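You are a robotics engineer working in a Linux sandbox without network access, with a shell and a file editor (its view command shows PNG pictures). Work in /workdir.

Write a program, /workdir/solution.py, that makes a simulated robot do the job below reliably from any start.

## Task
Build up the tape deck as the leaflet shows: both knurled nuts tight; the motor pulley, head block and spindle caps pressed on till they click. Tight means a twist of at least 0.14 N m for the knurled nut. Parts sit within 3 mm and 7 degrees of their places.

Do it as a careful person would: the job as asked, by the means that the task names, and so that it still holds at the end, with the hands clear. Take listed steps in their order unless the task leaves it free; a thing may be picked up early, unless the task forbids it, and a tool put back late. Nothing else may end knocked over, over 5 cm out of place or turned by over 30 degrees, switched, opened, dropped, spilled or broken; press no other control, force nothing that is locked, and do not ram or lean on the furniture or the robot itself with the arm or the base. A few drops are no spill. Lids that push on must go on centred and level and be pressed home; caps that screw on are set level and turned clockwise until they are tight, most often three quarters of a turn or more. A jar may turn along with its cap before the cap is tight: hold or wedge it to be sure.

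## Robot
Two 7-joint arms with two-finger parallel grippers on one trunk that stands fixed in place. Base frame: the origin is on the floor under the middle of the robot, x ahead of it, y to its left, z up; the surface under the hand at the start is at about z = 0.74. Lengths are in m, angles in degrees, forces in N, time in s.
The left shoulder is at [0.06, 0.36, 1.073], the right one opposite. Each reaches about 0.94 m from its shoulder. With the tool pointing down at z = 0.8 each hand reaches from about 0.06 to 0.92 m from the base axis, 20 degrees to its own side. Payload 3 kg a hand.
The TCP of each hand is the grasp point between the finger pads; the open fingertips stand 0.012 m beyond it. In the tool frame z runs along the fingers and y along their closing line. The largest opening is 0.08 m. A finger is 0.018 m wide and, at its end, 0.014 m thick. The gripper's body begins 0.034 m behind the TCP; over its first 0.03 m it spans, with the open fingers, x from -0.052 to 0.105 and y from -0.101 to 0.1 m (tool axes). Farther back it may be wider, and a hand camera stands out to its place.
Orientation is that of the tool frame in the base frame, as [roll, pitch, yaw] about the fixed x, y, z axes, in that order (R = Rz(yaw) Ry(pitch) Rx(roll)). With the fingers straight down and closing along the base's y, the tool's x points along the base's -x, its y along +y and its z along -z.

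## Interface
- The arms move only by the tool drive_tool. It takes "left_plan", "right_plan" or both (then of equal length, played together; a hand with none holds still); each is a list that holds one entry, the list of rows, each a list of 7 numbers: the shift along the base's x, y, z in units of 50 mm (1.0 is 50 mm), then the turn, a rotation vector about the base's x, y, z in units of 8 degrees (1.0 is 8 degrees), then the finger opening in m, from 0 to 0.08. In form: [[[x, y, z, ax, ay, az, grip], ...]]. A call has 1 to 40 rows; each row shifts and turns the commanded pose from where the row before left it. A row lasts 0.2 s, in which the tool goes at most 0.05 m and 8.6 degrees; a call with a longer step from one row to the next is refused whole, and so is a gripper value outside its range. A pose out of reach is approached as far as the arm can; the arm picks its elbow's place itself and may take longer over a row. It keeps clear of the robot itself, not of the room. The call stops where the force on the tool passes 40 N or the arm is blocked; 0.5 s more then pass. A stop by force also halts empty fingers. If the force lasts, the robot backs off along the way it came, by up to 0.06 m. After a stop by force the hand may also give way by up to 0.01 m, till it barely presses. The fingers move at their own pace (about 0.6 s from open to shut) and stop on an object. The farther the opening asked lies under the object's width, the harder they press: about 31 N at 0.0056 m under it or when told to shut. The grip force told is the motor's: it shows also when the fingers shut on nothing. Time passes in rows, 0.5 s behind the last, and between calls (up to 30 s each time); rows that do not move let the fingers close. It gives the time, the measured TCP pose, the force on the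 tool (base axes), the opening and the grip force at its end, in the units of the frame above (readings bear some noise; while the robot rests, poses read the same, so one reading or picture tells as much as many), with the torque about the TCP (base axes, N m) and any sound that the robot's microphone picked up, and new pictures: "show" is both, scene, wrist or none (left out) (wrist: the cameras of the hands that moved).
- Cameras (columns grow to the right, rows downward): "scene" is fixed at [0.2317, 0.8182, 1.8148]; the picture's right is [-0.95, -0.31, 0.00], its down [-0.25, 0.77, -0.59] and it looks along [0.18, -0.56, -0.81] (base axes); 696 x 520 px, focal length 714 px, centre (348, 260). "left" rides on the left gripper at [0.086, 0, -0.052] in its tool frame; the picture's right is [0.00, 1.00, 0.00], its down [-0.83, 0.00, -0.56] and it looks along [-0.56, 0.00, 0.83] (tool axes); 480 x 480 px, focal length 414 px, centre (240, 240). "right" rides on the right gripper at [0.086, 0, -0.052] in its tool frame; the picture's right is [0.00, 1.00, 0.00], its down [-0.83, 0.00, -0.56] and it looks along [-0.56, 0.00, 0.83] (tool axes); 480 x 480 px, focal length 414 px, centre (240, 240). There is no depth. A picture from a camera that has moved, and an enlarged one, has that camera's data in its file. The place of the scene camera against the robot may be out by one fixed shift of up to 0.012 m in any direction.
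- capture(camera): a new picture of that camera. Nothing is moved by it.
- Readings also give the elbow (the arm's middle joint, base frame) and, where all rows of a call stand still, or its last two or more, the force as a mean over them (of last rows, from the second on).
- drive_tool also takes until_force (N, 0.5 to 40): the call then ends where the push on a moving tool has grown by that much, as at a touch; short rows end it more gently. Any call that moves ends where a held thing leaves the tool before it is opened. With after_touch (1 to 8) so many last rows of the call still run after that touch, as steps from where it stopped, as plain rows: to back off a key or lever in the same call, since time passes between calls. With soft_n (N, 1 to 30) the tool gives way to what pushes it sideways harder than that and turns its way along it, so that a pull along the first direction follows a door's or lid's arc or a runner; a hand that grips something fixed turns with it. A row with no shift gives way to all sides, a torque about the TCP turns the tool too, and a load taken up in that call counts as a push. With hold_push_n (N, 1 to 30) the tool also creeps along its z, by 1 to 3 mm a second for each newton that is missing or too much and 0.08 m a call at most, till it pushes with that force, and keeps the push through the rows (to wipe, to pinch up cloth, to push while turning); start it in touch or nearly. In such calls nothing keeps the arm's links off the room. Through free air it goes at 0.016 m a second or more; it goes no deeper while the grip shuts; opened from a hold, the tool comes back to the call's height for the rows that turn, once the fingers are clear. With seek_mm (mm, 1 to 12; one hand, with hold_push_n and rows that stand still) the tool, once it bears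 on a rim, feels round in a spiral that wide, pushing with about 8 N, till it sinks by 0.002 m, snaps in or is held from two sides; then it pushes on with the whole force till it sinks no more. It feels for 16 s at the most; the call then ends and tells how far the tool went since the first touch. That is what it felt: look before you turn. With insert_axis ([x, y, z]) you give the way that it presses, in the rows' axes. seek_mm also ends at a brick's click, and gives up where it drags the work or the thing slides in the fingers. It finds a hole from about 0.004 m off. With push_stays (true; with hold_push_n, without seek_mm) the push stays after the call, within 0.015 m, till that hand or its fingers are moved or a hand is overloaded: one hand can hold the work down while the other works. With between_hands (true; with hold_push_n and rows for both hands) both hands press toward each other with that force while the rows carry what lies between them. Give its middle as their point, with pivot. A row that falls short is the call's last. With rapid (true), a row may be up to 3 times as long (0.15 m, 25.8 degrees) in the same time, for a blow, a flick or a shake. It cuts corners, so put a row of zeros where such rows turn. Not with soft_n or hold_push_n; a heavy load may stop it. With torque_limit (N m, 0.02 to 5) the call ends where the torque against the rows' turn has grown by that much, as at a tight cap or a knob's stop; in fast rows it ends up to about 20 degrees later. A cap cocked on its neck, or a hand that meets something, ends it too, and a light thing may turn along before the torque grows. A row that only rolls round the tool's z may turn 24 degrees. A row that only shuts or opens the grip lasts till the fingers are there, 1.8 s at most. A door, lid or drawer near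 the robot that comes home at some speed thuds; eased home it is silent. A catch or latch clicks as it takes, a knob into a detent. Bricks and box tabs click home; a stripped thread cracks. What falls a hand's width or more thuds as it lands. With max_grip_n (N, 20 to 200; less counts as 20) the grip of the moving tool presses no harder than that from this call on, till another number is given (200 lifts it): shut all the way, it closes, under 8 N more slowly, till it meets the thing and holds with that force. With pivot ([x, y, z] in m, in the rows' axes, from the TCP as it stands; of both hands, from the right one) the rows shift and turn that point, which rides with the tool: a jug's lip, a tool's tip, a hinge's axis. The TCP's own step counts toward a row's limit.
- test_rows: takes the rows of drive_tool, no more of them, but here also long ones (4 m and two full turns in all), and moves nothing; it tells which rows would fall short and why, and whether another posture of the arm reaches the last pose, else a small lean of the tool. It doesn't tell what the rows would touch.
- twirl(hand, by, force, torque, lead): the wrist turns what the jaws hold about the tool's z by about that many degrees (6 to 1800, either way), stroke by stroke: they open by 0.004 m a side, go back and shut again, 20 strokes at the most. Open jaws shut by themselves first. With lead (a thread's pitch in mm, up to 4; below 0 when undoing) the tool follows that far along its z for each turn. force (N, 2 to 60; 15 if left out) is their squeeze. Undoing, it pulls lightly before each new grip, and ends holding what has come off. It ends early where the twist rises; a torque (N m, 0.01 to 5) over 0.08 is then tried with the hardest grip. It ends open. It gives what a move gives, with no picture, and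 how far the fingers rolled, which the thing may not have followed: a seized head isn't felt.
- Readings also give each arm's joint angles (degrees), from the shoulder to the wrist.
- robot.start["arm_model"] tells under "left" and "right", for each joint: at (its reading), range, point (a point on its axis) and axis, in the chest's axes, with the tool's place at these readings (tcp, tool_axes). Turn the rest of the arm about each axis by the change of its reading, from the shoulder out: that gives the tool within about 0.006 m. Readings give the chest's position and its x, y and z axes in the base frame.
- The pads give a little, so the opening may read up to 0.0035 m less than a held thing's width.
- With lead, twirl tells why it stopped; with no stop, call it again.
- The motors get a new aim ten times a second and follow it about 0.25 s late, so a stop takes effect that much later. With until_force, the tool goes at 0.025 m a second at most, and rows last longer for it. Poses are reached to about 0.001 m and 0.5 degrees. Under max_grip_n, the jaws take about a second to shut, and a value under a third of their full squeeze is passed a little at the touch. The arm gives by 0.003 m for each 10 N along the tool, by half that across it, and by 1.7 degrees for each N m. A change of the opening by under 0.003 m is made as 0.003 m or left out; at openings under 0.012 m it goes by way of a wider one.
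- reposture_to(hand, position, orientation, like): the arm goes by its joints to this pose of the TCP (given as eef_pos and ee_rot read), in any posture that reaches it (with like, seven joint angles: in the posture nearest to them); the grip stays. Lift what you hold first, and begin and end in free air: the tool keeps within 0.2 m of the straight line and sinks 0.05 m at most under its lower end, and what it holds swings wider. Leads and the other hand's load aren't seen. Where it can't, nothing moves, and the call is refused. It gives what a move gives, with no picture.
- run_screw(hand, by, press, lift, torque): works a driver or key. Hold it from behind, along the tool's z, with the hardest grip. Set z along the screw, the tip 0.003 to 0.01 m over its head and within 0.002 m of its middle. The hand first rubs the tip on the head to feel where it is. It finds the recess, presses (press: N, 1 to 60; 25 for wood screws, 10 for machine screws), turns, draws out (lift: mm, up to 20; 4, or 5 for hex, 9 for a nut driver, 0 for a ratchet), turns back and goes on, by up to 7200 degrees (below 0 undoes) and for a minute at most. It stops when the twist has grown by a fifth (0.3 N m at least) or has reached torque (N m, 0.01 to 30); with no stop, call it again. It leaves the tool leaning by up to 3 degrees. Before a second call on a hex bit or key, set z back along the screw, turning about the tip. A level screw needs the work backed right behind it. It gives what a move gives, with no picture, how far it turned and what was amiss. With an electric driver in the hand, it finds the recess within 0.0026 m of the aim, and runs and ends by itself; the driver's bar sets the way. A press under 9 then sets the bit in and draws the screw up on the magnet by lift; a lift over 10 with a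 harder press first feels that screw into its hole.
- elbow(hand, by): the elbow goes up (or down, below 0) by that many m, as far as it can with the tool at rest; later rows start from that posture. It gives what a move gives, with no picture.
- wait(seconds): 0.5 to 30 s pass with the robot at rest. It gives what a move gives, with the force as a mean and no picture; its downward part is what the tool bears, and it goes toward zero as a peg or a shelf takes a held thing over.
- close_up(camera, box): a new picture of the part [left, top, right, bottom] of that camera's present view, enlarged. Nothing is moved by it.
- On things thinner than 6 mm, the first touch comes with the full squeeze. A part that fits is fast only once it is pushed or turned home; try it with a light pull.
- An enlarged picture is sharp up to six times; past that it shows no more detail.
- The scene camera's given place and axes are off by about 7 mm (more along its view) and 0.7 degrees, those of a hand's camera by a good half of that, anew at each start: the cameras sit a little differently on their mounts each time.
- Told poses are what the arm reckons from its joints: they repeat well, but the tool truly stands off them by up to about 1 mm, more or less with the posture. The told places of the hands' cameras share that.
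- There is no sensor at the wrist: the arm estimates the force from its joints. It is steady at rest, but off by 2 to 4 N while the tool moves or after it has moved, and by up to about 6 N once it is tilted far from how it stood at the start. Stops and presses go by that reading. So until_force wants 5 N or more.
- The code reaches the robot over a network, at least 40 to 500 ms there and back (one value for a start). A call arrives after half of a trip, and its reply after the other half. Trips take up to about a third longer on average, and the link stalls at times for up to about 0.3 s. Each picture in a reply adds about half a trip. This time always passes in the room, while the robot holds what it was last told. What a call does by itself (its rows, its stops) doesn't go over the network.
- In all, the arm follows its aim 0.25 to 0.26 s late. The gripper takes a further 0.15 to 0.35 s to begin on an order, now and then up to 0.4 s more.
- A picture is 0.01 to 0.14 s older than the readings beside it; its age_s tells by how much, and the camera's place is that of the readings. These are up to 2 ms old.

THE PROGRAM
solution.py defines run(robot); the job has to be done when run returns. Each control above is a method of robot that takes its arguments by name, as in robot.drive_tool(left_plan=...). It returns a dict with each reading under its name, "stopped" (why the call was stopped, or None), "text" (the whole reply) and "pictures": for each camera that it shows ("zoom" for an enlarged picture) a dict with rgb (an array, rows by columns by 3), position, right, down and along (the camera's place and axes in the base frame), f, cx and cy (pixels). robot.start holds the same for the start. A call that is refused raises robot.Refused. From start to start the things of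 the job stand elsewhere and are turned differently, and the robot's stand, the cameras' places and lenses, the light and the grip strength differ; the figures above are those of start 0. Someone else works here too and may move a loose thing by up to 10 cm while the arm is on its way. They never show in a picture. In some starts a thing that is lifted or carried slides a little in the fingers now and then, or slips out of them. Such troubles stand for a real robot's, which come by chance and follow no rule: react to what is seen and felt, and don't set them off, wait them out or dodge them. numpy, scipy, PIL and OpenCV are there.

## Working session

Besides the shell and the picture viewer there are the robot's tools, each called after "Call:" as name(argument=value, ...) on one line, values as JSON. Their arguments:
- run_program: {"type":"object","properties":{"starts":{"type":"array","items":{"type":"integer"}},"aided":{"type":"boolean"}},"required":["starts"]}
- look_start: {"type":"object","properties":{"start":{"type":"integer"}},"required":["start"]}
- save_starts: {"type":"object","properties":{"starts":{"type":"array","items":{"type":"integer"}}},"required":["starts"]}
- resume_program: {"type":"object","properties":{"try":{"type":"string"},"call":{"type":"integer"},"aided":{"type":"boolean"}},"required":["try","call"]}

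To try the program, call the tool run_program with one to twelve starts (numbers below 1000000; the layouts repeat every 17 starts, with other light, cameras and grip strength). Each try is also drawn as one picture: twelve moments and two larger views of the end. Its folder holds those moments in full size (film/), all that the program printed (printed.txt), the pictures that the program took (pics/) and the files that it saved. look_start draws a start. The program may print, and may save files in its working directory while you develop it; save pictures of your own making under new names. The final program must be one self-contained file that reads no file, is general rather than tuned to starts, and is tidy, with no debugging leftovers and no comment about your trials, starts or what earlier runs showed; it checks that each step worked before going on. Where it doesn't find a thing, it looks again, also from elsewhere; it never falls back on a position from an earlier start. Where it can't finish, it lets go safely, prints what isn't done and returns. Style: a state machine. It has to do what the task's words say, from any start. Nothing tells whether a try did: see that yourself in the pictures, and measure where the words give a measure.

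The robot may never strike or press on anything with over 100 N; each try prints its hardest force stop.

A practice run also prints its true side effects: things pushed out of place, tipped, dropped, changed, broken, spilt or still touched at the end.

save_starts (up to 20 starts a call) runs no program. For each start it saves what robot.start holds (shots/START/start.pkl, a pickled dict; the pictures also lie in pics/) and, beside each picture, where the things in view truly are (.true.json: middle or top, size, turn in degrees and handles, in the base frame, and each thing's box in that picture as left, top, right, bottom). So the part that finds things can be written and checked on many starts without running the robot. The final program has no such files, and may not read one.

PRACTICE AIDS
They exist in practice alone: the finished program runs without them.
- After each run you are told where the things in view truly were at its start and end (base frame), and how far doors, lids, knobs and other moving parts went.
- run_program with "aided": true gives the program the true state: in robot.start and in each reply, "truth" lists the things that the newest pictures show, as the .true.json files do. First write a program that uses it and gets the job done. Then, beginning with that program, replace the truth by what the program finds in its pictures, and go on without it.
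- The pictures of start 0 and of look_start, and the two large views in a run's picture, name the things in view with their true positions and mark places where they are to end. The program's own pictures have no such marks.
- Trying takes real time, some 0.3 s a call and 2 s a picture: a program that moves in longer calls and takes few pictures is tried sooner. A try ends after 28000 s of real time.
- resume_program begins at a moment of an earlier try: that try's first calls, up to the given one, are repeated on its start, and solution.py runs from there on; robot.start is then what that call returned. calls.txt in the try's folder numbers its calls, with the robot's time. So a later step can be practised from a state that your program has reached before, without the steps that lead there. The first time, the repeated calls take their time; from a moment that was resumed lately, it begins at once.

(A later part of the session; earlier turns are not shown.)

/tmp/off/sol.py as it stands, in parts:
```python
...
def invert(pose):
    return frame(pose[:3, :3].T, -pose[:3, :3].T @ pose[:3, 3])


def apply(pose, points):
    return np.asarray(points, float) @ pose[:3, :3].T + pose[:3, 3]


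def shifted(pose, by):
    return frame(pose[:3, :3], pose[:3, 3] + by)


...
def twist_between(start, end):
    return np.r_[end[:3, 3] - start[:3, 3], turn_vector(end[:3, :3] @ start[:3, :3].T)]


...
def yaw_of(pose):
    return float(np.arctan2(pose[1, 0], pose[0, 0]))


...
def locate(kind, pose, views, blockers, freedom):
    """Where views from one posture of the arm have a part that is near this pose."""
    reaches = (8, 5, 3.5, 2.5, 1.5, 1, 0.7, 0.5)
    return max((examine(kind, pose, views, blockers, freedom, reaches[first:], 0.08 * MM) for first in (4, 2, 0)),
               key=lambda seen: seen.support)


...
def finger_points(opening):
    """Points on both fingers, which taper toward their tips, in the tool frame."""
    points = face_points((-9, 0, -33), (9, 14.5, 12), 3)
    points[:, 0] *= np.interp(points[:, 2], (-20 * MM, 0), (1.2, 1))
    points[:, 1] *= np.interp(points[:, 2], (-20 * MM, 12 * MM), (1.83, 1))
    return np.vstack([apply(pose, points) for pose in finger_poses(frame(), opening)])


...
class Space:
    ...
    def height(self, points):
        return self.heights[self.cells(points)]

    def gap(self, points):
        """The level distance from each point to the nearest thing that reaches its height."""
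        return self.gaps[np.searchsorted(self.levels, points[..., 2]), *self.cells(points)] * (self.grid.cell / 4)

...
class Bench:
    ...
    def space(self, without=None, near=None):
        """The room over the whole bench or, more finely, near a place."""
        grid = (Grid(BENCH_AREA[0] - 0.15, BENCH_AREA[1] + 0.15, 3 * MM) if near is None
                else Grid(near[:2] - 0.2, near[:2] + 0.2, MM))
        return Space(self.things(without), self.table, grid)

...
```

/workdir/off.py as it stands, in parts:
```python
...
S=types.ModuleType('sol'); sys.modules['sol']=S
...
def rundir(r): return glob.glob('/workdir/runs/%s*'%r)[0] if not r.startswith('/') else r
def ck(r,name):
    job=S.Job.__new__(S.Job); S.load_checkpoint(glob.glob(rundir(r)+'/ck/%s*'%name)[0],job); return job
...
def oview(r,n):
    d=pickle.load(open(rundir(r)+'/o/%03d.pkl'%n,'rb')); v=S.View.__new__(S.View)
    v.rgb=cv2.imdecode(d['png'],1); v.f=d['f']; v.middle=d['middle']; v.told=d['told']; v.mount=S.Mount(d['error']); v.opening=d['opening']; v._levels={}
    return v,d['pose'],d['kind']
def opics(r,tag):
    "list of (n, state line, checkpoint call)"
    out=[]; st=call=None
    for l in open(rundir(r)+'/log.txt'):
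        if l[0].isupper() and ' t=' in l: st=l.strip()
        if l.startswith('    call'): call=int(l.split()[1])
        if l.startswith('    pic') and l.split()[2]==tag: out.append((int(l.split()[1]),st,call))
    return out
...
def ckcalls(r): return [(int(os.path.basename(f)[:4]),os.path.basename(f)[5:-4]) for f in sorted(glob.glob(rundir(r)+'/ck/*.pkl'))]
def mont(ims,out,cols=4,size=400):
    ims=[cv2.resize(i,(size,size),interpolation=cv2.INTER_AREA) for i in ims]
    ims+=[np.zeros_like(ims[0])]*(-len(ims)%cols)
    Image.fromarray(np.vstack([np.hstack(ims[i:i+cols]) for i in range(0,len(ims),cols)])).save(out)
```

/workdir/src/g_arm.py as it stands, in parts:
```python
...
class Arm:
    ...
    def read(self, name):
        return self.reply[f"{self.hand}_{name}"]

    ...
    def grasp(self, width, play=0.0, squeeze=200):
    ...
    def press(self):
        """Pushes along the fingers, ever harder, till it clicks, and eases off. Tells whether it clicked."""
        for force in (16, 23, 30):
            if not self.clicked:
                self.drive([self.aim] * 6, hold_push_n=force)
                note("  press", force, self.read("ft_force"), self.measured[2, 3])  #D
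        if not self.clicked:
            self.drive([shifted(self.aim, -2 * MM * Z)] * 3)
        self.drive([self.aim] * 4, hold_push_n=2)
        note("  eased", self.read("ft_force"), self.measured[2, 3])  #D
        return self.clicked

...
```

View /workdir/runs/029_start104/film.png

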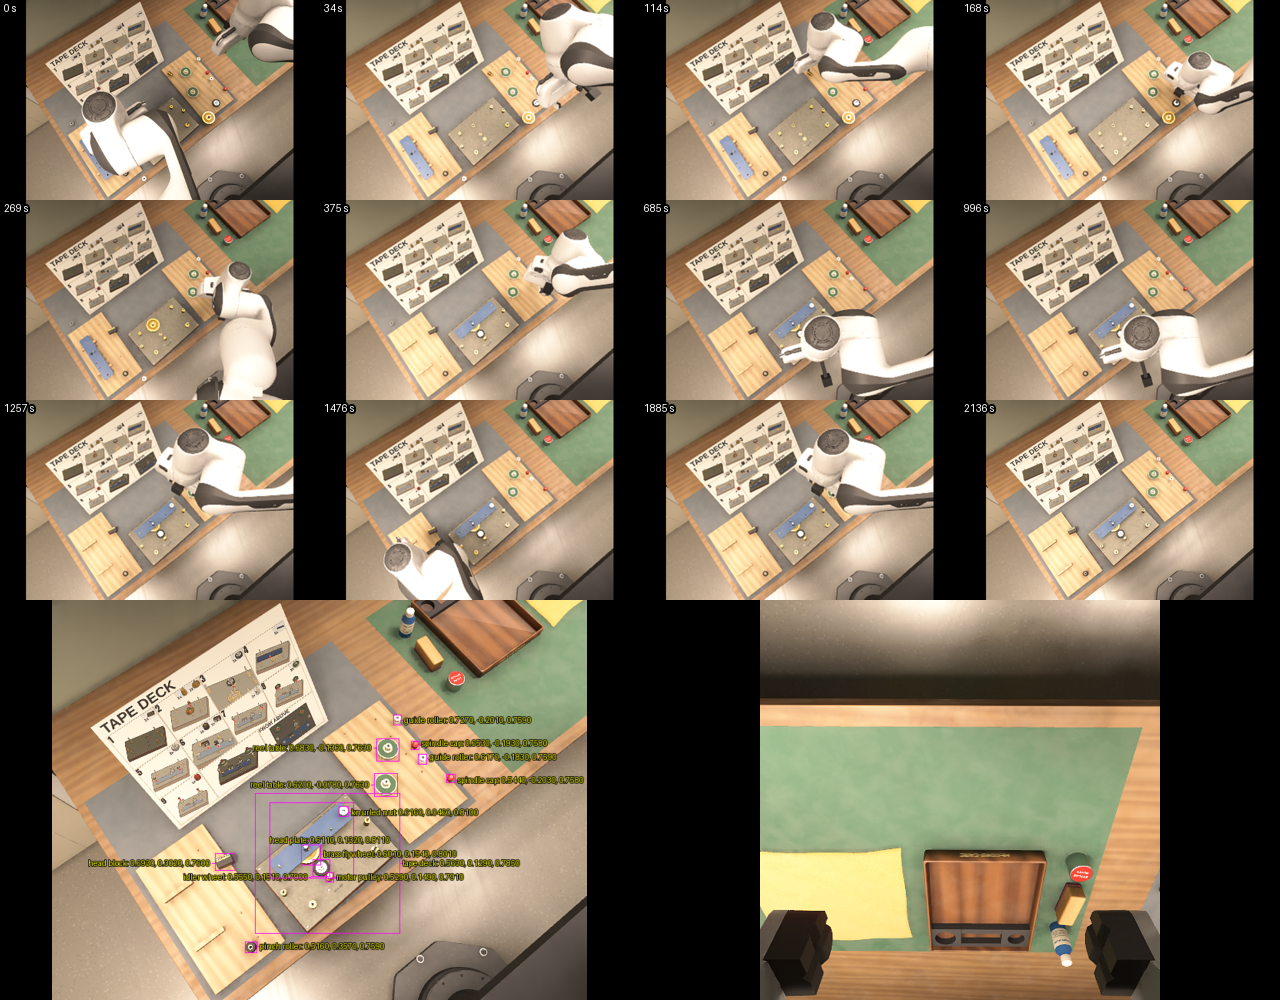

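```bash
cd /workdir && ls runs/029_start107 runs/029_start107/film | head -50; grep -n -B8 -A8 "passed its limit" runs/029_start107/log.txt | cut -c1-200; awk '$0 ~ /^ *(7[0-9]|8[0-9]|9[0-9])[^0-9]/' runs/029_start107/calls.txt | cut -c1-220; cat off.py
```

```text
runs/029_start107:
calls.txt
ck
film
film.png
log.txt
o
pics
printed.txt
solution.py

runs/029_start107/film:
00_0s.png
01_34s.png
02_96s.png
03_133s.png
04_187s.png
05_261s.png
06_387s.png
07_707s.png
08_1003s.png
09_1182s.png
10_1384s.png
11_1557s.png
23-    pic 1 inspect
24-    pic 2 inspect
25-PICK t=106 motor pulley right [ 12  31   4 103  -3  46 -57]
26-    call 118 cpu 52
27-  grasp right lean -30 yaw 75.95 w 0.0158 0.0298 held [-9.458  0.    13.714] v 12.82
28-  straighten [-15.  42.  30. 112.  24.  21. -92.] [   1.   38.   13.  110.   46.   27. -106.] sweep [3.2   2.115 6.7  ] True
29-  hover 0.8557 0.9949 [-0.016 -0.421  0.452]
30-    pic 3 hover
31:  reply right stopped in row 11 (right hand): the force on the tool passed its limit at 40 N (the readings are from after the stop); the commanded pose is now the m None [ 684.742 -184.35   766.048
32-  bottom 0.839 0.9969 [ 0.413  1.273 -0.771]
33-    pic 4 bottom
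34-  grasped 0.015 26.9
35-FIT t=126 motor pulley right [-15  42  30 111  24  21 -92]
36-    call 126 cpu 62
37-SET_DOWN t=126 motor pulley right [-15  42  30 111  24  21 -92]
38-    call 126 cpu 62
39-  rest lean 52.5 yaw -60 [ 0.688 -0.181  0.767] tilt 4.377
70 36.9 s close_up
71 37.0 s test_rows
72 39.8 s drive_tool
73 39.8 s capture
74 39.9 s close_up
75 40.0 s close_up
76 40.1 s close_up
77 40.2 s close_up
78 40.3 s test_rows
79 43.0 s drive_tool
80 43.1 s capture
81 43.2 s close_up
82 43.2 s close_up
83 43.3 s close_up
84 43.4 s close_up
85 43.5 s test_rows
86 47.5 s drive_tool
87 47.5 s test_rows
88 51.1 s drive_tool
89 51.1 s capture
90 51.2 s close_up
91 51.3 s close_up
92 51.4 s close_up
93 51.5 s close_up
94 51.5 s test_rows
95 54.3 s drive_tool
96 55.8 s reposture_to
97 55.9 s capture
98 55.9 s close_up
99 56.0 s close_up
# offline helper: load dev solution, checkpoints and pictures
import os,sys,json,glob,types,numpy as np
os.environ['OMP_NUM_THREADS']='1'
from PIL import Image
os.makedirs('/tmp/off',exist_ok=True)
text='\n\n\n'.join(open(f).read().strip('\n') for f in sorted(glob.glob('/workdir/src/*.py')))+'\n'
text=text.replace('def run(robot):','def _run(robot):')+'\n\n'+open('/workdir/devhooks.py').read()
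S=types.ModuleType('sol'); sys.modules['sol']=S
cwd=os.getcwd(); os.chdir('/tmp/off'); open('/tmp/off/sol.py','w').write(text); exec(compile(text,'/tmp/off/sol.py','exec'),S.__dict__); os.chdir(cwd)
S.note=lambda *a: print(' '.join(map(S._fmt,a))); _show=S.show; S.show=lambda *a:None
S._ROBOT.append(None)
def rundir(r): return glob.glob('/workdir/runs/%s*'%r)[0] if not r.startswith('/') else r
def ck(r,name):
    job=S.Job.__new__(S.Job); S.load_checkpoint(glob.glob(rundir(r)+'/ck/%s*'%name)[0],job); return job
def picfiles(r): return sorted((f for f in glob.glob(rundir(r)+'/pics/*.png') if not os.path.basename(f).startswith('000')),key=lambda f:int(os.path.basename(f).split('_')[0]))
def piccalls(r): return [int(l.split()[0]) for l in open(rundir(r)+'/calls.txt') if 'capture' in l or 'close_up' in l]
def picfile(r,call): return dict(zip(piccalls(r),picfiles(r)))[call]
def picture(f):
    d=json.load(open(f[:-4]+'.json')); d['rgb']=np.array(Image.open(f).convert('RGB')); return d
def view(r,call,arm,opening=0.08): return S.View(picture(picfile(r,call)),arm.mount,opening)
def sharp(r,call,arm):
    cs=piccalls(r); i=cs.index(call); ps=[picture(picfile(r,c)) for c in cs[i:i+5]]
    whole=ps[0]; size=480; half=240; rgb=np.zeros((960,960,3),np.uint8)
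    for (left,top),p in zip(S.product((0,half),repeat=2),ps[1:]):
        rgb[2*top:2*top+size,2*left:2*left+size]=S.match_tones(p['rgb'],whole['rgb'][top:top+half,left:left+half])
    return S.View({**whole,'rgb':rgb,**{k:2*whole[k] for k in ('f','cx','cy')}},arm.mount,0.08)
def overlay(v,items):
    import cv2
    im=v.rgb.copy()
    for shape,pose in items:
        t=S.trace(shape,pose,v)
        for p,n in zip(t.pixels,t.normals):
            d=np.array([n[1],-n[0]])*1.5
            cv2.line(im,tuple(((p-d)*16).astype(int)),tuple(((p+d)*16).astype(int)),(0,255,0),1,cv2.LINE_AA,4)
    return im
import pickle,cv2
def oview(r,n):
    d=pickle.load(open(rundir(r)+'/o/%03d.pkl'%n,'rb')); v=S.View.__new__(S.View)
    v.rgb=cv2.imdecode(d['png'],1); v.f=d['f']; v.middle=d['middle']; v.told=d['told']; v.mount=S.Mount(d['error']); v.opening=d['opening']; v._levels={}
    return v,d['pose'],d['kind']
def opics(r,tag):
    "list of (n, state line, checkpoint call)"
    out=[]; st=call=None
    for l in open(rundir(r)+'/log.txt'):
        if l[0].isupper() and ' t=' in l: st=l.strip()
        if l.startswith('    call'): call=int(l.split()[1])
        if l.startswith('    pic') and l.split()[2]==tag: out.append((int(l.split()[1]),st,call))
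    return out
def sviews(r,c0,c1,job):
    out=[]
    cs=piccalls(r); fs=picfiles(r); names={int(l.split()[0]):l.split()[3] for l in open(rundir(r)+'/calls.txt') if l[0].isdigit()}
    for i,c in enumerate(cs):
        if c0<=c<=c1 and names[c]=='capture' and all(names.get(c+k)=='close_up' for k in (1,2,3,4)):
            out.append(sharp(r,c,job.arms['right' in os.path.basename(fs[i])]))
    return out
def ckcalls(r): return [(int(os.path.basename(f)[:4]),os.path.basename(f)[5:-4]) for f in sorted(glob.glob(rundir(r)+'/ck/*.pkl'))]
def mont(ims,out,cols=4,size=400):
    ims=[cv2.resize(i,(size,size),interpolation=cv2.INTER_AREA) for i in ims]
    ims+=[np.zeros_like(ims[0])]*(-len(ims)%cols)
    Image.fromarray(np.vstack([np.hstack(ims[i:i+cols]) for i in range(0,len(ims),cols)])).save(out)
```

```bash
cd /workdir && cat > /tmp/a.py <<'E'
import sys; sys.path.insert(0,'/workdir')
from off import *
job=ck('029_start107','0118_PICK')
v,pose,k=oview('029_start107',4)
tool=v.tool
print(tool)
b=job.bench
sp=b.space(without=job.part,near=job.part.middle)
P=S.apply(tool,S.BODY_POINTS); i=np.argsort(P[:,2])[:5]; print(P[i], sp.height(P[i]), sp.gap(P[i]-0.004*S.Z))
F=S.apply(tool,S.finger_points(0.03)); print(F[:,2].min(), b.table)
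for n,p in b.boards: print(p[:3,3],S.yaw_of(p)/S.DEG, S.apply(S.invert(p),P[i])*1e3)
print([(p.kind.name,p.middle) for p in b.loose])
for l in open('/workdir/runs/029_start107/calls.txt'):
    if l.split()[0].isdigit() and 117<=int(l.split()[0])<=128: print(l.strip())
ims=[np.array(Image.open('/workdir/runs/029_start107/'+f).convert('RGB')) for f in ('o/003_hover.jpg','o/004_bottom.jpg','film/02_96s.png','film/03_133s.png')]
mont(ims,'/tmp/m.png',2,600)
E
python /tmp/a.py
```

```text
[[-0.209 -0.97   0.124  0.685]
 [-0.838  0.243  0.488 -0.184]
 [-0.504 -0.002 -0.864  0.766]
 [ 0.     0.     0.     1.   ]]
[[ 0.643 -0.288  0.746]
 [ 0.65  -0.29   0.746]
 [ 0.658 -0.292  0.746]
 [ 0.666 -0.294  0.746]
 [ 0.674 -0.296  0.746]] [0.741 0.741 0.741 0.741 0.741] [0.034 0.036 0.038 0.04  0.041]
0.7508464896299046 0.7405584661264927
[ 0.591 -0.17   0.739] 0.09740134586305436 [[  51.412 -118.189    7.295]
 [  59.169 -120.147    7.308]
 [  66.925 -122.105    7.321]
 [  74.682 -124.064    7.334]
 [  82.438 -126.022    7.347]]
[0.565 0.346 0.739] 0.30947522098326513 [[  73.854 -635.269    6.951]
 [  81.603 -637.256    6.964]
 [  89.353 -639.243    6.977]
 [  97.102 -641.23     6.99 ]
 [ 104.851 -643.217    7.003]]
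[('head plate', array([0.565, 0.381, 0.765])), ('reel table', array([ 0.564, -0.251,  0.765])), ('reel table', array([ 0.526, -0.129,  0.766])), ('idler wheel', array([ 0.442, -0.176,  0.759])), ('flywheel', array([ 0.438, -0.115,  0.773])), ('head block', array([0.708, 0.369, 0.76 ])), ('guide roller', array([ 0.728, -0.102,  0.76 ])), ('spindle cap', array([ 0.616, -0.181,  0.758])), ('pinch roller', array([0.579, 0.328, 0.761])), ('guide roller', array([ 0.548, -0.198,  0.76 ])), ('spindle cap', array([ 0.579, -0.197,  0.758])), ('knurled nut', array([0.494, 0.263, 0.758])), ('knurled nut', array([0.69 , 0.291, 0.758])), ('motor pulley', array([ 0.686, -0.181,  0.759])), ('reel table', array([0.506, 0.427, 0.777])), ('guide roller', array([ 0.861, -0.433,  0.752])), ('knurled nut', array([ 0.598, -0.255,  0.761])), ('guide roller', array([ 0.916, -0.446,  0.754])), ('knurled nut', array([ 0.779, -0.404,  0.749])), ('head block', array([ 0.891, -0.505,  0.752]))]
117 106.3 s reposture_to
118 106.3 s close_up
119 117.0 s test_rows
120 118.7 s drive_tool
121 118.8 s close_up
122 119.7 s drive_tool
123 122.7 s drive_tool
124 122.8 s close_up
125 124.2 s drive_tool
126 125.9 s drive_tool
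127 126.8 s test_rows
128 132.8 s drive_tool
```

View /tmp/m.png

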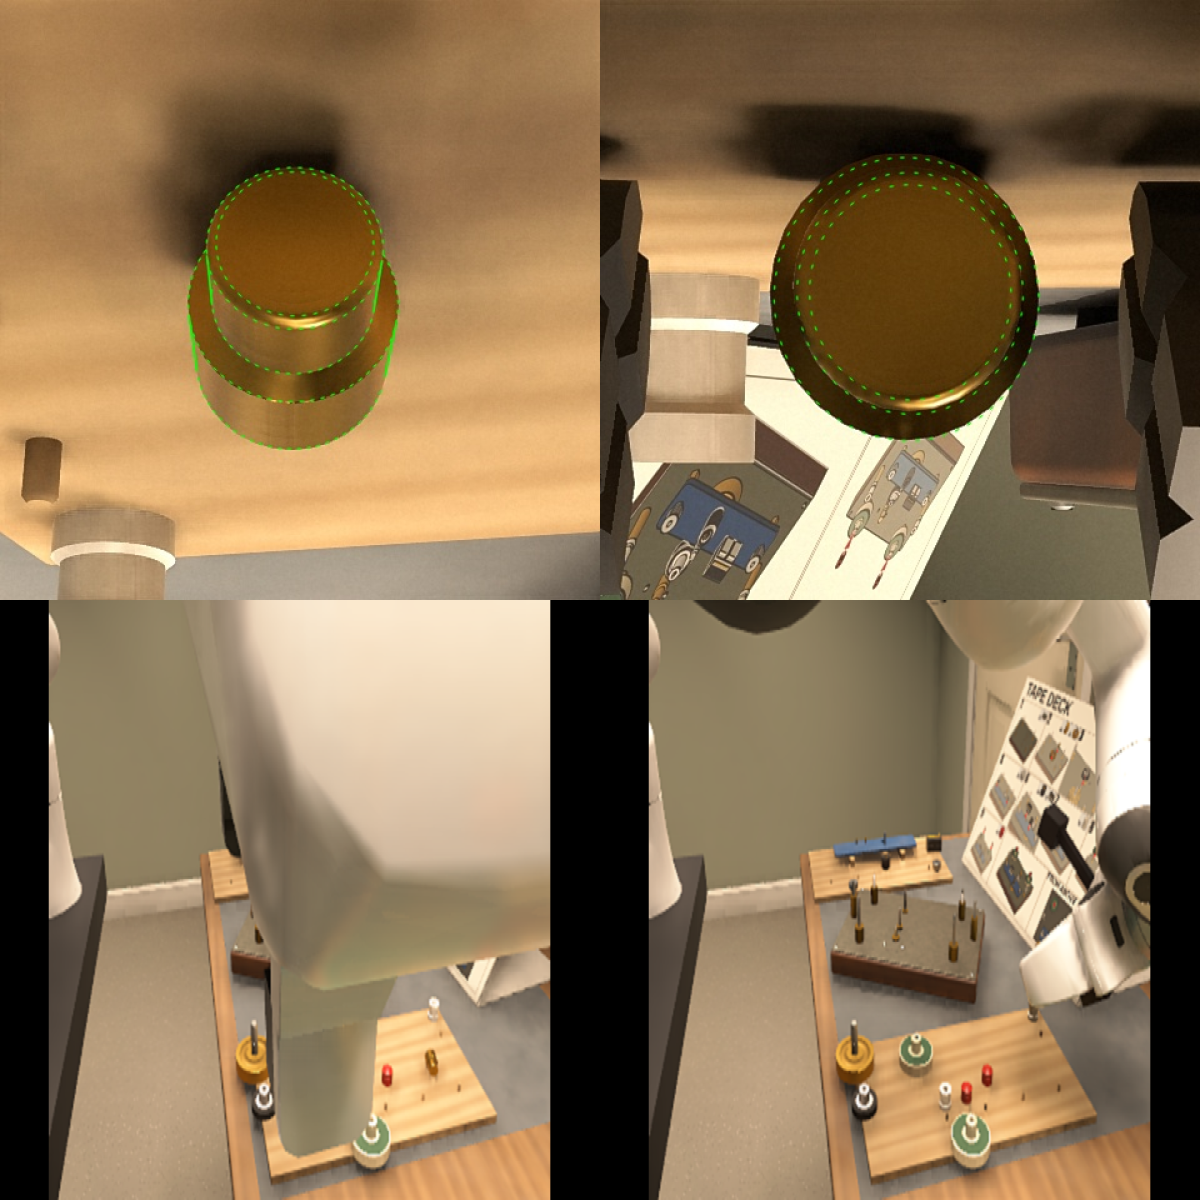

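```bash
cd /workdir && cat > /tmp/a.py <<'E'
import sys; sys.path.insert(0,'/workdir')
from off import *
for d in sorted(glob.glob('/workdir/runs/029*')):
    out=[]
    for c,n in ckcalls(d):
        if n=='CHOOSE':
            job=ck(d,'%04d_CHOOSE'%c); b=job.bench
            t=tuple(np.round([(p[2,3]-b.table)*1e3 for _,p in b.boards],1))
            if t not in out: out.append(t)
    print(d[-8:],round(b.table*1e3,1),out[:6])
E
python /tmp/a.py; grep -h "  fine" runs/029*/log.txt | awk '{print $NF}' | sort -n | awk '{a[NR]=$1} END{for(i=1;i<=NR;i+=6) printf "%s ",a[i]; print ""}'; grep -h "  bottom" runs/029*/log.txt | tr -d '[]' | awk '{print $NF}' | sort -n | awk '{a[NR]=$1} END{for(i=1;i<=NR;i+=8) printf "%s ",a[i]; print ""}'; grep -h -B1 "  bottom" runs/02[69]*/log.txt | grep reply | cut -c1-60,170-230; cat pl.sh
```

```text
start100 740.7 [(-1.5, -1.4)]
start101 740.9 [(-1.1, -0.8), (-1.1, -1.7), (-1.0, -1.7), (-1.1, -1.4)]
start102 741.4 [(-1.5, -0.7), (-1.5, -1.0), (-1.7, -1.2)]
start103 740.7 [(-1.2, -1.2)]
start104 740.4 [(-1.1, -1.3), (-1.5, -1.5), (-0.3, -1.7), (-1.5, -1.2), (-1.2, -1.5), (-1.3, -1.4)]
start105 740.8 [(-1.8, -1.2)]
start106 741.1 [(-1.7, -1.4), (-1.8, -1.7)]
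start107 740.3 [(-1.8, -1.4), (-1.4, -1.0), (1.9, -1.4), (-1.4, -1.2), (-1.2, -1.4)]
start108 740.5 [(-1.8, -1.0), (-1.7, -0.9)]
start109 740.4 [(-1.3, -1.4), (-0.9, -1.4)]
-2.309 -0.3621 0.9494 1.363 1.891 7.781 8.429 8.666 8.975 9.217 9.345 9.818 10.43 10.7 10.87 11.14 11.44 11.64 11.76 11.84 11.94 11.99 12.08 12.24 12.37 12.51 12.66 12.82 13.29 21.6 
-2.434 -1.559 -1.364 -0.846 -0.616 -0.474 -0.377 -0.276 -0.221 -0.178 -0.127 -0.079 -0.047 -0.032 -0.007 0.028 0.063 0.114 0.161 0.226 0.42 0.711 
  reply right stopped in row 11 (right hand): the force on t [ 684.742 -184.35   766.048] 0.0301
export OMP_NUM_THREADS=1; python t26.py 0 1 2 3 4 5 6 7 8 > v/p1.txt 2>&1 & python t26.py 9 10 11 12 13 14 15 16 > v/p2.txt 2>&1; wait; cat v/p1.txt v/p2.txt | sed -E 's/[a-z]{3} [LR]\/7\/5(,|) //g'
```

```bash
cd /workdir && grep -n -A22 "^FIT t=966" runs/029_start107/log.txt | cut -c1-200; cat > /tmp/a.py <<'E'
import sys; sys.path.insert(0,'/workdir')
from off import *
r='029_start107'
cs=[(c,n) for c,n in ckcalls(r)]
L=[l for l in open(rundir(r)+'/log.txt')]
i=[k for k,l in enumerate(L) if l.startswith('FIT t=966')][0]
c0=int(L[i+1].split()[1])
for c,n in cs:
    if c0<=c<=c0+14:
        job=ck(r,'%04d_%s'%(c,n)); a=job.arms[0]
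        print(c,n,'aim',a.aim[:3,3]*1e3,'bias',a.bias*1e3,'read',np.array(a.read('eef_pos'))*1e3,a.read('ee_rot'),a.read('ft_force'),a.opening, a.reply['text'][:300].replace('\n',' | '))
for l in open(rundir(r)+'/calls.txt'):
    if l.split()[0].isdigit() and c0<=int(l.split()[0])<=c0+14: print(l.strip())
ns=[int(l.split()[1]) for l in L[i-8:i+14] if l.startswith('    pic')]
print(ns)
ims=[np.array(Image.open(glob.glob(rundir(r)+'/o/%03d_*.jpg'%n)[0]).convert('RGB')) for n in ns]
mont(ims,'/tmp/m.png',2,500)
E
python /tmp/a.py
```

```text
384:FIT t=966 head block left [  2  38  -3 103   3  37  -6]
385-    call 563 cpu 180
386-  held 0.4057 0.6537 [0.108 1.5   4.406] [-0.705 -0.006  0.817] at [-0.535 -0.45  20.78 ] slid 0.4057 swung 0.44 [-9.699 -2.665] -33.26
387-    pic 73 held
388-  deck 0.662 1.259 [ 0.123 -0.446 -0.226  0.533]
389-    pic 74 deck
390-TROUBLE the left arm did not get through: out of reach
391-RECOVER t=972 head block left [ 19  30   5 112  -4  37   0]
392-    call 569 cpu 180
393-TROUBLE the left arm did not get through: out of reach
394-RECOVER t=974 head block left [ 19  28   5 112  -4  39   0]
395-    call 570 cpu 180
396-SET_DOWN t=975 head block left [ 19  27   5 112  -4  40   0]
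397-    call 571 cpu 180
398-  rest lean 0 yaw -60 [0.686 0.369 0.766] tilt 0
399-  reply left stopped in row 8 (left hand): the held thing left the tool; the commanded pose is now the measured one None [682.246 352.379 870.65 ] 0
400-TROUBLE the part has slipped out of the fingers
401-RECOVER t=978 head block left [ -5  28   6 111  -4  41 -54]
402-    call 573 cpu 181
403-SURVEY t=980 head block left [ -5  28   6 111  -4  41 -54]
404-    call 575 cpu 181
405-  straighten [-11. -33. -20. 138. -11.  73. -24.] [-37. -31.   2. 139.   1.  72. -35.] sweep [1.802 1.322 4.986] True
406-  straightened 1.4 [-35. -31.   0. 139.   0.  72. -34.] [-0.369 -0.246 -0.595  1.744  1.747  1.744]
563 FIT aim [707.542 370.826 806.162] bias [-0.158 -0.674  0.362] read [707.  371.5 805. ] [-179.9, -0.5, 177.2] [-0.2, 0.7, 0.9] 0.0171 time: 966.3 | left_eef_pos: [0.707, 0.3715, 0.805] | left_ee_rot: [-179.9, -0.5, 177.2] | left_ft_force: [-0.2, 0.7, 0.9] | left_ft_torque: [-0.25, 0.01, -0.1] | left_grip_width: 0.0171 | left_grasp_force: 27.5 | left_joint angles: [2.2, 38.8, -3.4, 103.8, 3.7, 37.9, -6.2] | left_elbow: [0.322, 0.3551, 1.268] | right
569 RECOVER aim [622.346 101.579 840.65 ] bias [ 0.146 -0.421  0.35 ] read [622.2 102.  840.3] [179.9, 0.3, 152.9] [-1.3, 1.0, 20.4] 0.0171 time: 972.1 | left_eef_pos: [0.6222, 0.102, 0.8403] | left_ee_rot: [179.9, 0.3, 152.9] | left_ft_force: [-1.3, 1.0, 20.4] | left_ft_torque: [-0.07, 0.14, -0.06] | left_grip_width: 0.0171 | left_grasp_force: 26.9 | left_joint angles: [19.7, 30.8, 5.0, 112.1, -4.5, 37.0, 0.5] | left_elbow: [0.2761, 0.2751, 1.3032] | ri
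570 RECOVER aim [620.446 101.779 861.85 ] bias [ 0.146 -0.421  0.35 ] read [620.3 102.2 861.5] [179.8, 0.0, 152.9] [0.5, -1.1, -0.2] 0.0171 time: 974.0 | left_eef_pos: [0.6203, 0.1022, 0.8615] | left_ee_rot: [179.8, 0.0, 152.9] | left_ft_force: [0.5, -1.1, -0.2] | left_ft_torque: [-0.12, 0.04, -0.12] | left_grip_width: 0.0171 | left_grasp_force: 26.6 | left_joint angles: [19.6, 28.2, 5.3, 112.5, -4.2, 39.4, 0.5] | left_elbow: [0.2661, 0.2781, 1.3129] | r
571 SET_DOWN aim [620.446 101.779 870.7  ] bias [ 0.146 -0.421  0.35 ] read [620.6 102.1 869.9] [179.8, 0.0, 152.9] [0.4, 0.9, 1.0] 0.0171 time: 975.0 | left_eef_pos: [0.6206, 0.1021, 0.8699] | left_ee_rot: [179.8, 0.0, 152.9] | left_ft_force: [0.4, 0.9, 1.0] | left_ft_torque: [-0.18, -0.03, -0.1] | left_grip_width: 0.0171 | left_grasp_force: 27.6 | left_joint angles: [19.5, 27.3, 5.4, 112.5, -4.1, 40.4, 0.4] | left_elbow: [0.2632, 0.2799, 1.316] | righ
573 RECOVER aim [682.246 352.379 870.65 ] bias [ 0.146 -0.421  0.35 ] read [682.1 352.8 870.3] [-179.6, 0.0, 122.2] [0.4, 1.2, 2.0] 0.0 time: 977.9 | left_eef_pos: [0.6821, 0.3528, 0.8703] | left_ee_rot: [-179.6, 0.0, 122.2] | left_ft_force: [0.4, 1.2, 2.0] | left_ft_torque: [-0.24, -0.01, 0.01] | left_grip_width: 0.0 | left_grasp_force: 20.3 | left_joint angles: [-5.7, 28.1, 6.6, 111.0, -4.4, 41.4, -54.3] | left_elbow: [0.281, 0.3721, 1.3131] | righ
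575 SURVEY aim [682.246 352.379 870.7  ] bias [ 0.146 -0.421  0.35 ] read [682.  352.5 870.5] [-179.7, 0.0, 122.3] [0.4, 0.4, 2.4] 0.0059 time: 979.8 | left_eef_pos: [0.682, 0.3525, 0.8705] | left_ee_rot: [-179.7, 0.0, 122.3] | left_ft_force: [0.4, 0.4, 2.4] | left_mean force: [0.41, 0.32, 2.39] | left_ft_torque: [-0.11, -0.01, 0.1] | left_grip_width: 0.0059 | left_grasp_force: 0.1 | left_joint angles: [-5.6, 28.1, 6.6, 111.1, -4.5, 41.3, -54.1] | left
563 966.3 s drive_tool
564 966.5 s test_rows
565 969.7 s drive_tool
566 970.5 s drive_tool
567 970.6 s close_up
568 970.8 s capture
569 972.1 s drive_tool
570 974.0 s drive_tool
571 975.0 s drive_tool
572 976.1 s test_rows
573 977.9 s drive_tool
574 979.1 s drive_tool
575 979.8 s drive_tool
576 980.1 s test_rows
577 982.8 s drive_tool
[71, 72, 73, 74]
```

View /tmp/m.png

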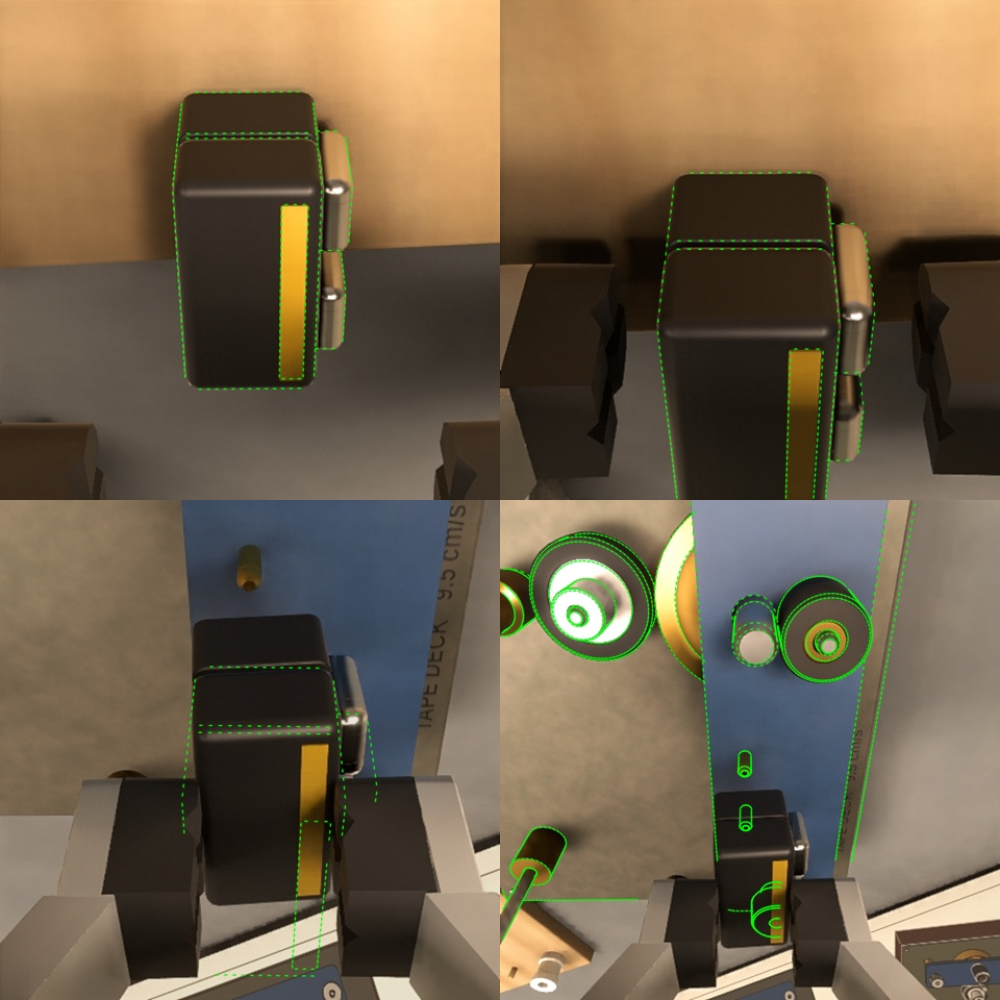

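```bash
cd /workdir && cat > u19.py <<'E'
import sys; sys.path.insert(0,'/workdir')
from off import *
import re
np.set_printoptions(precision=1,suppress=True)
MM=1e-3
for d in sorted(sum((glob.glob('/workdir/runs/%s*'%b) for b in sys.argv[1:]),[])):
    for n,st,call in opics(d,'held'):
        if not st.startswith('FIT'): continue
        try: job=ck(d,'%04d_FIT'%call)
        except Exception as e: print('skip',d,e); continue
        v,pose,k=oview(d,n); kind=job.part.kind; held=job.grasp.held
        res=[]
        for dz in (0,6,12):
            h=S.shifted(held,dz*MM*S.Z)
            res+= [S.locate(kind,h,[v],(),f) for f in (S.SLID,S.SWUNG)]
        sc=np.array([r.support for r in res]); pen=np.array([0,.04,.04,.08,.04,.08])
        old=int(np.argmax((sc-pen)[:2])); new=int(np.argmax(sc-pen))
        tw=lambda r:(S.twist_between(held,r.pose)[:3]*1e3, round(S.twist_between(held,r.pose)[4]/S.DEG,1))
        flag=new!=old or not res[old].sure or res[old].support<0.58 or abs(tw(res[old])[0][2])>3
        print('!!' if flag else 'ok',d[-12:],n,kind.name,'%.2f %.2f'%(res[old].support,res[old].colour),*tw(res[old]),'->',new,'%.2f %.2f'%(res[new].support,res[new].colour),*tw(res[new]),flush=True)
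E
(python u19.py 029 > /tmp/h1.txt 2>&1 &  python u19.py 026 > /tmp/h2.txt 2>&1; wait); cat /tmp/h1.txt /tmp/h2.txt | cut -c1-2 | sort | uniq -c; cat /tmp/h1.txt /tmp/h2.txt | grep -v "^ok" | head -50
```

```text
      5 !!
    256 ok
!! 029_start101 29 idler wheel 0.80 1.00 [-0.1  0.4  4.2] 0.0 -> 0 0.80 1.00 [-0.1  0.4  4.2] 0.0
!! 029_start101 80 head block 0.81 0.85 [-0.1 -1.3  3.2] -0.1 -> 0 0.81 0.85 [-0.1 -1.3  3.2] -0.1
!! 029_start107 73 head block 0.41 0.65 [0.1 1.5 4.4] -0.0 -> 4 0.90 0.84 [ 0.2  0.9 14.5] 0.0
!! 029_start109 97 reel table 0.80 0.83 [0.2 0.8 7.4] -0.1 -> 0 0.80 0.83 [0.2 0.8 7.4] -0.1
!! 029_start109 105 reel table 0.81 0.86 [ 0.3 -0.2  5.1] -0.0 -> 0 0.81 0.86 [ 0.3 -0.2  5.1] -0.0
```

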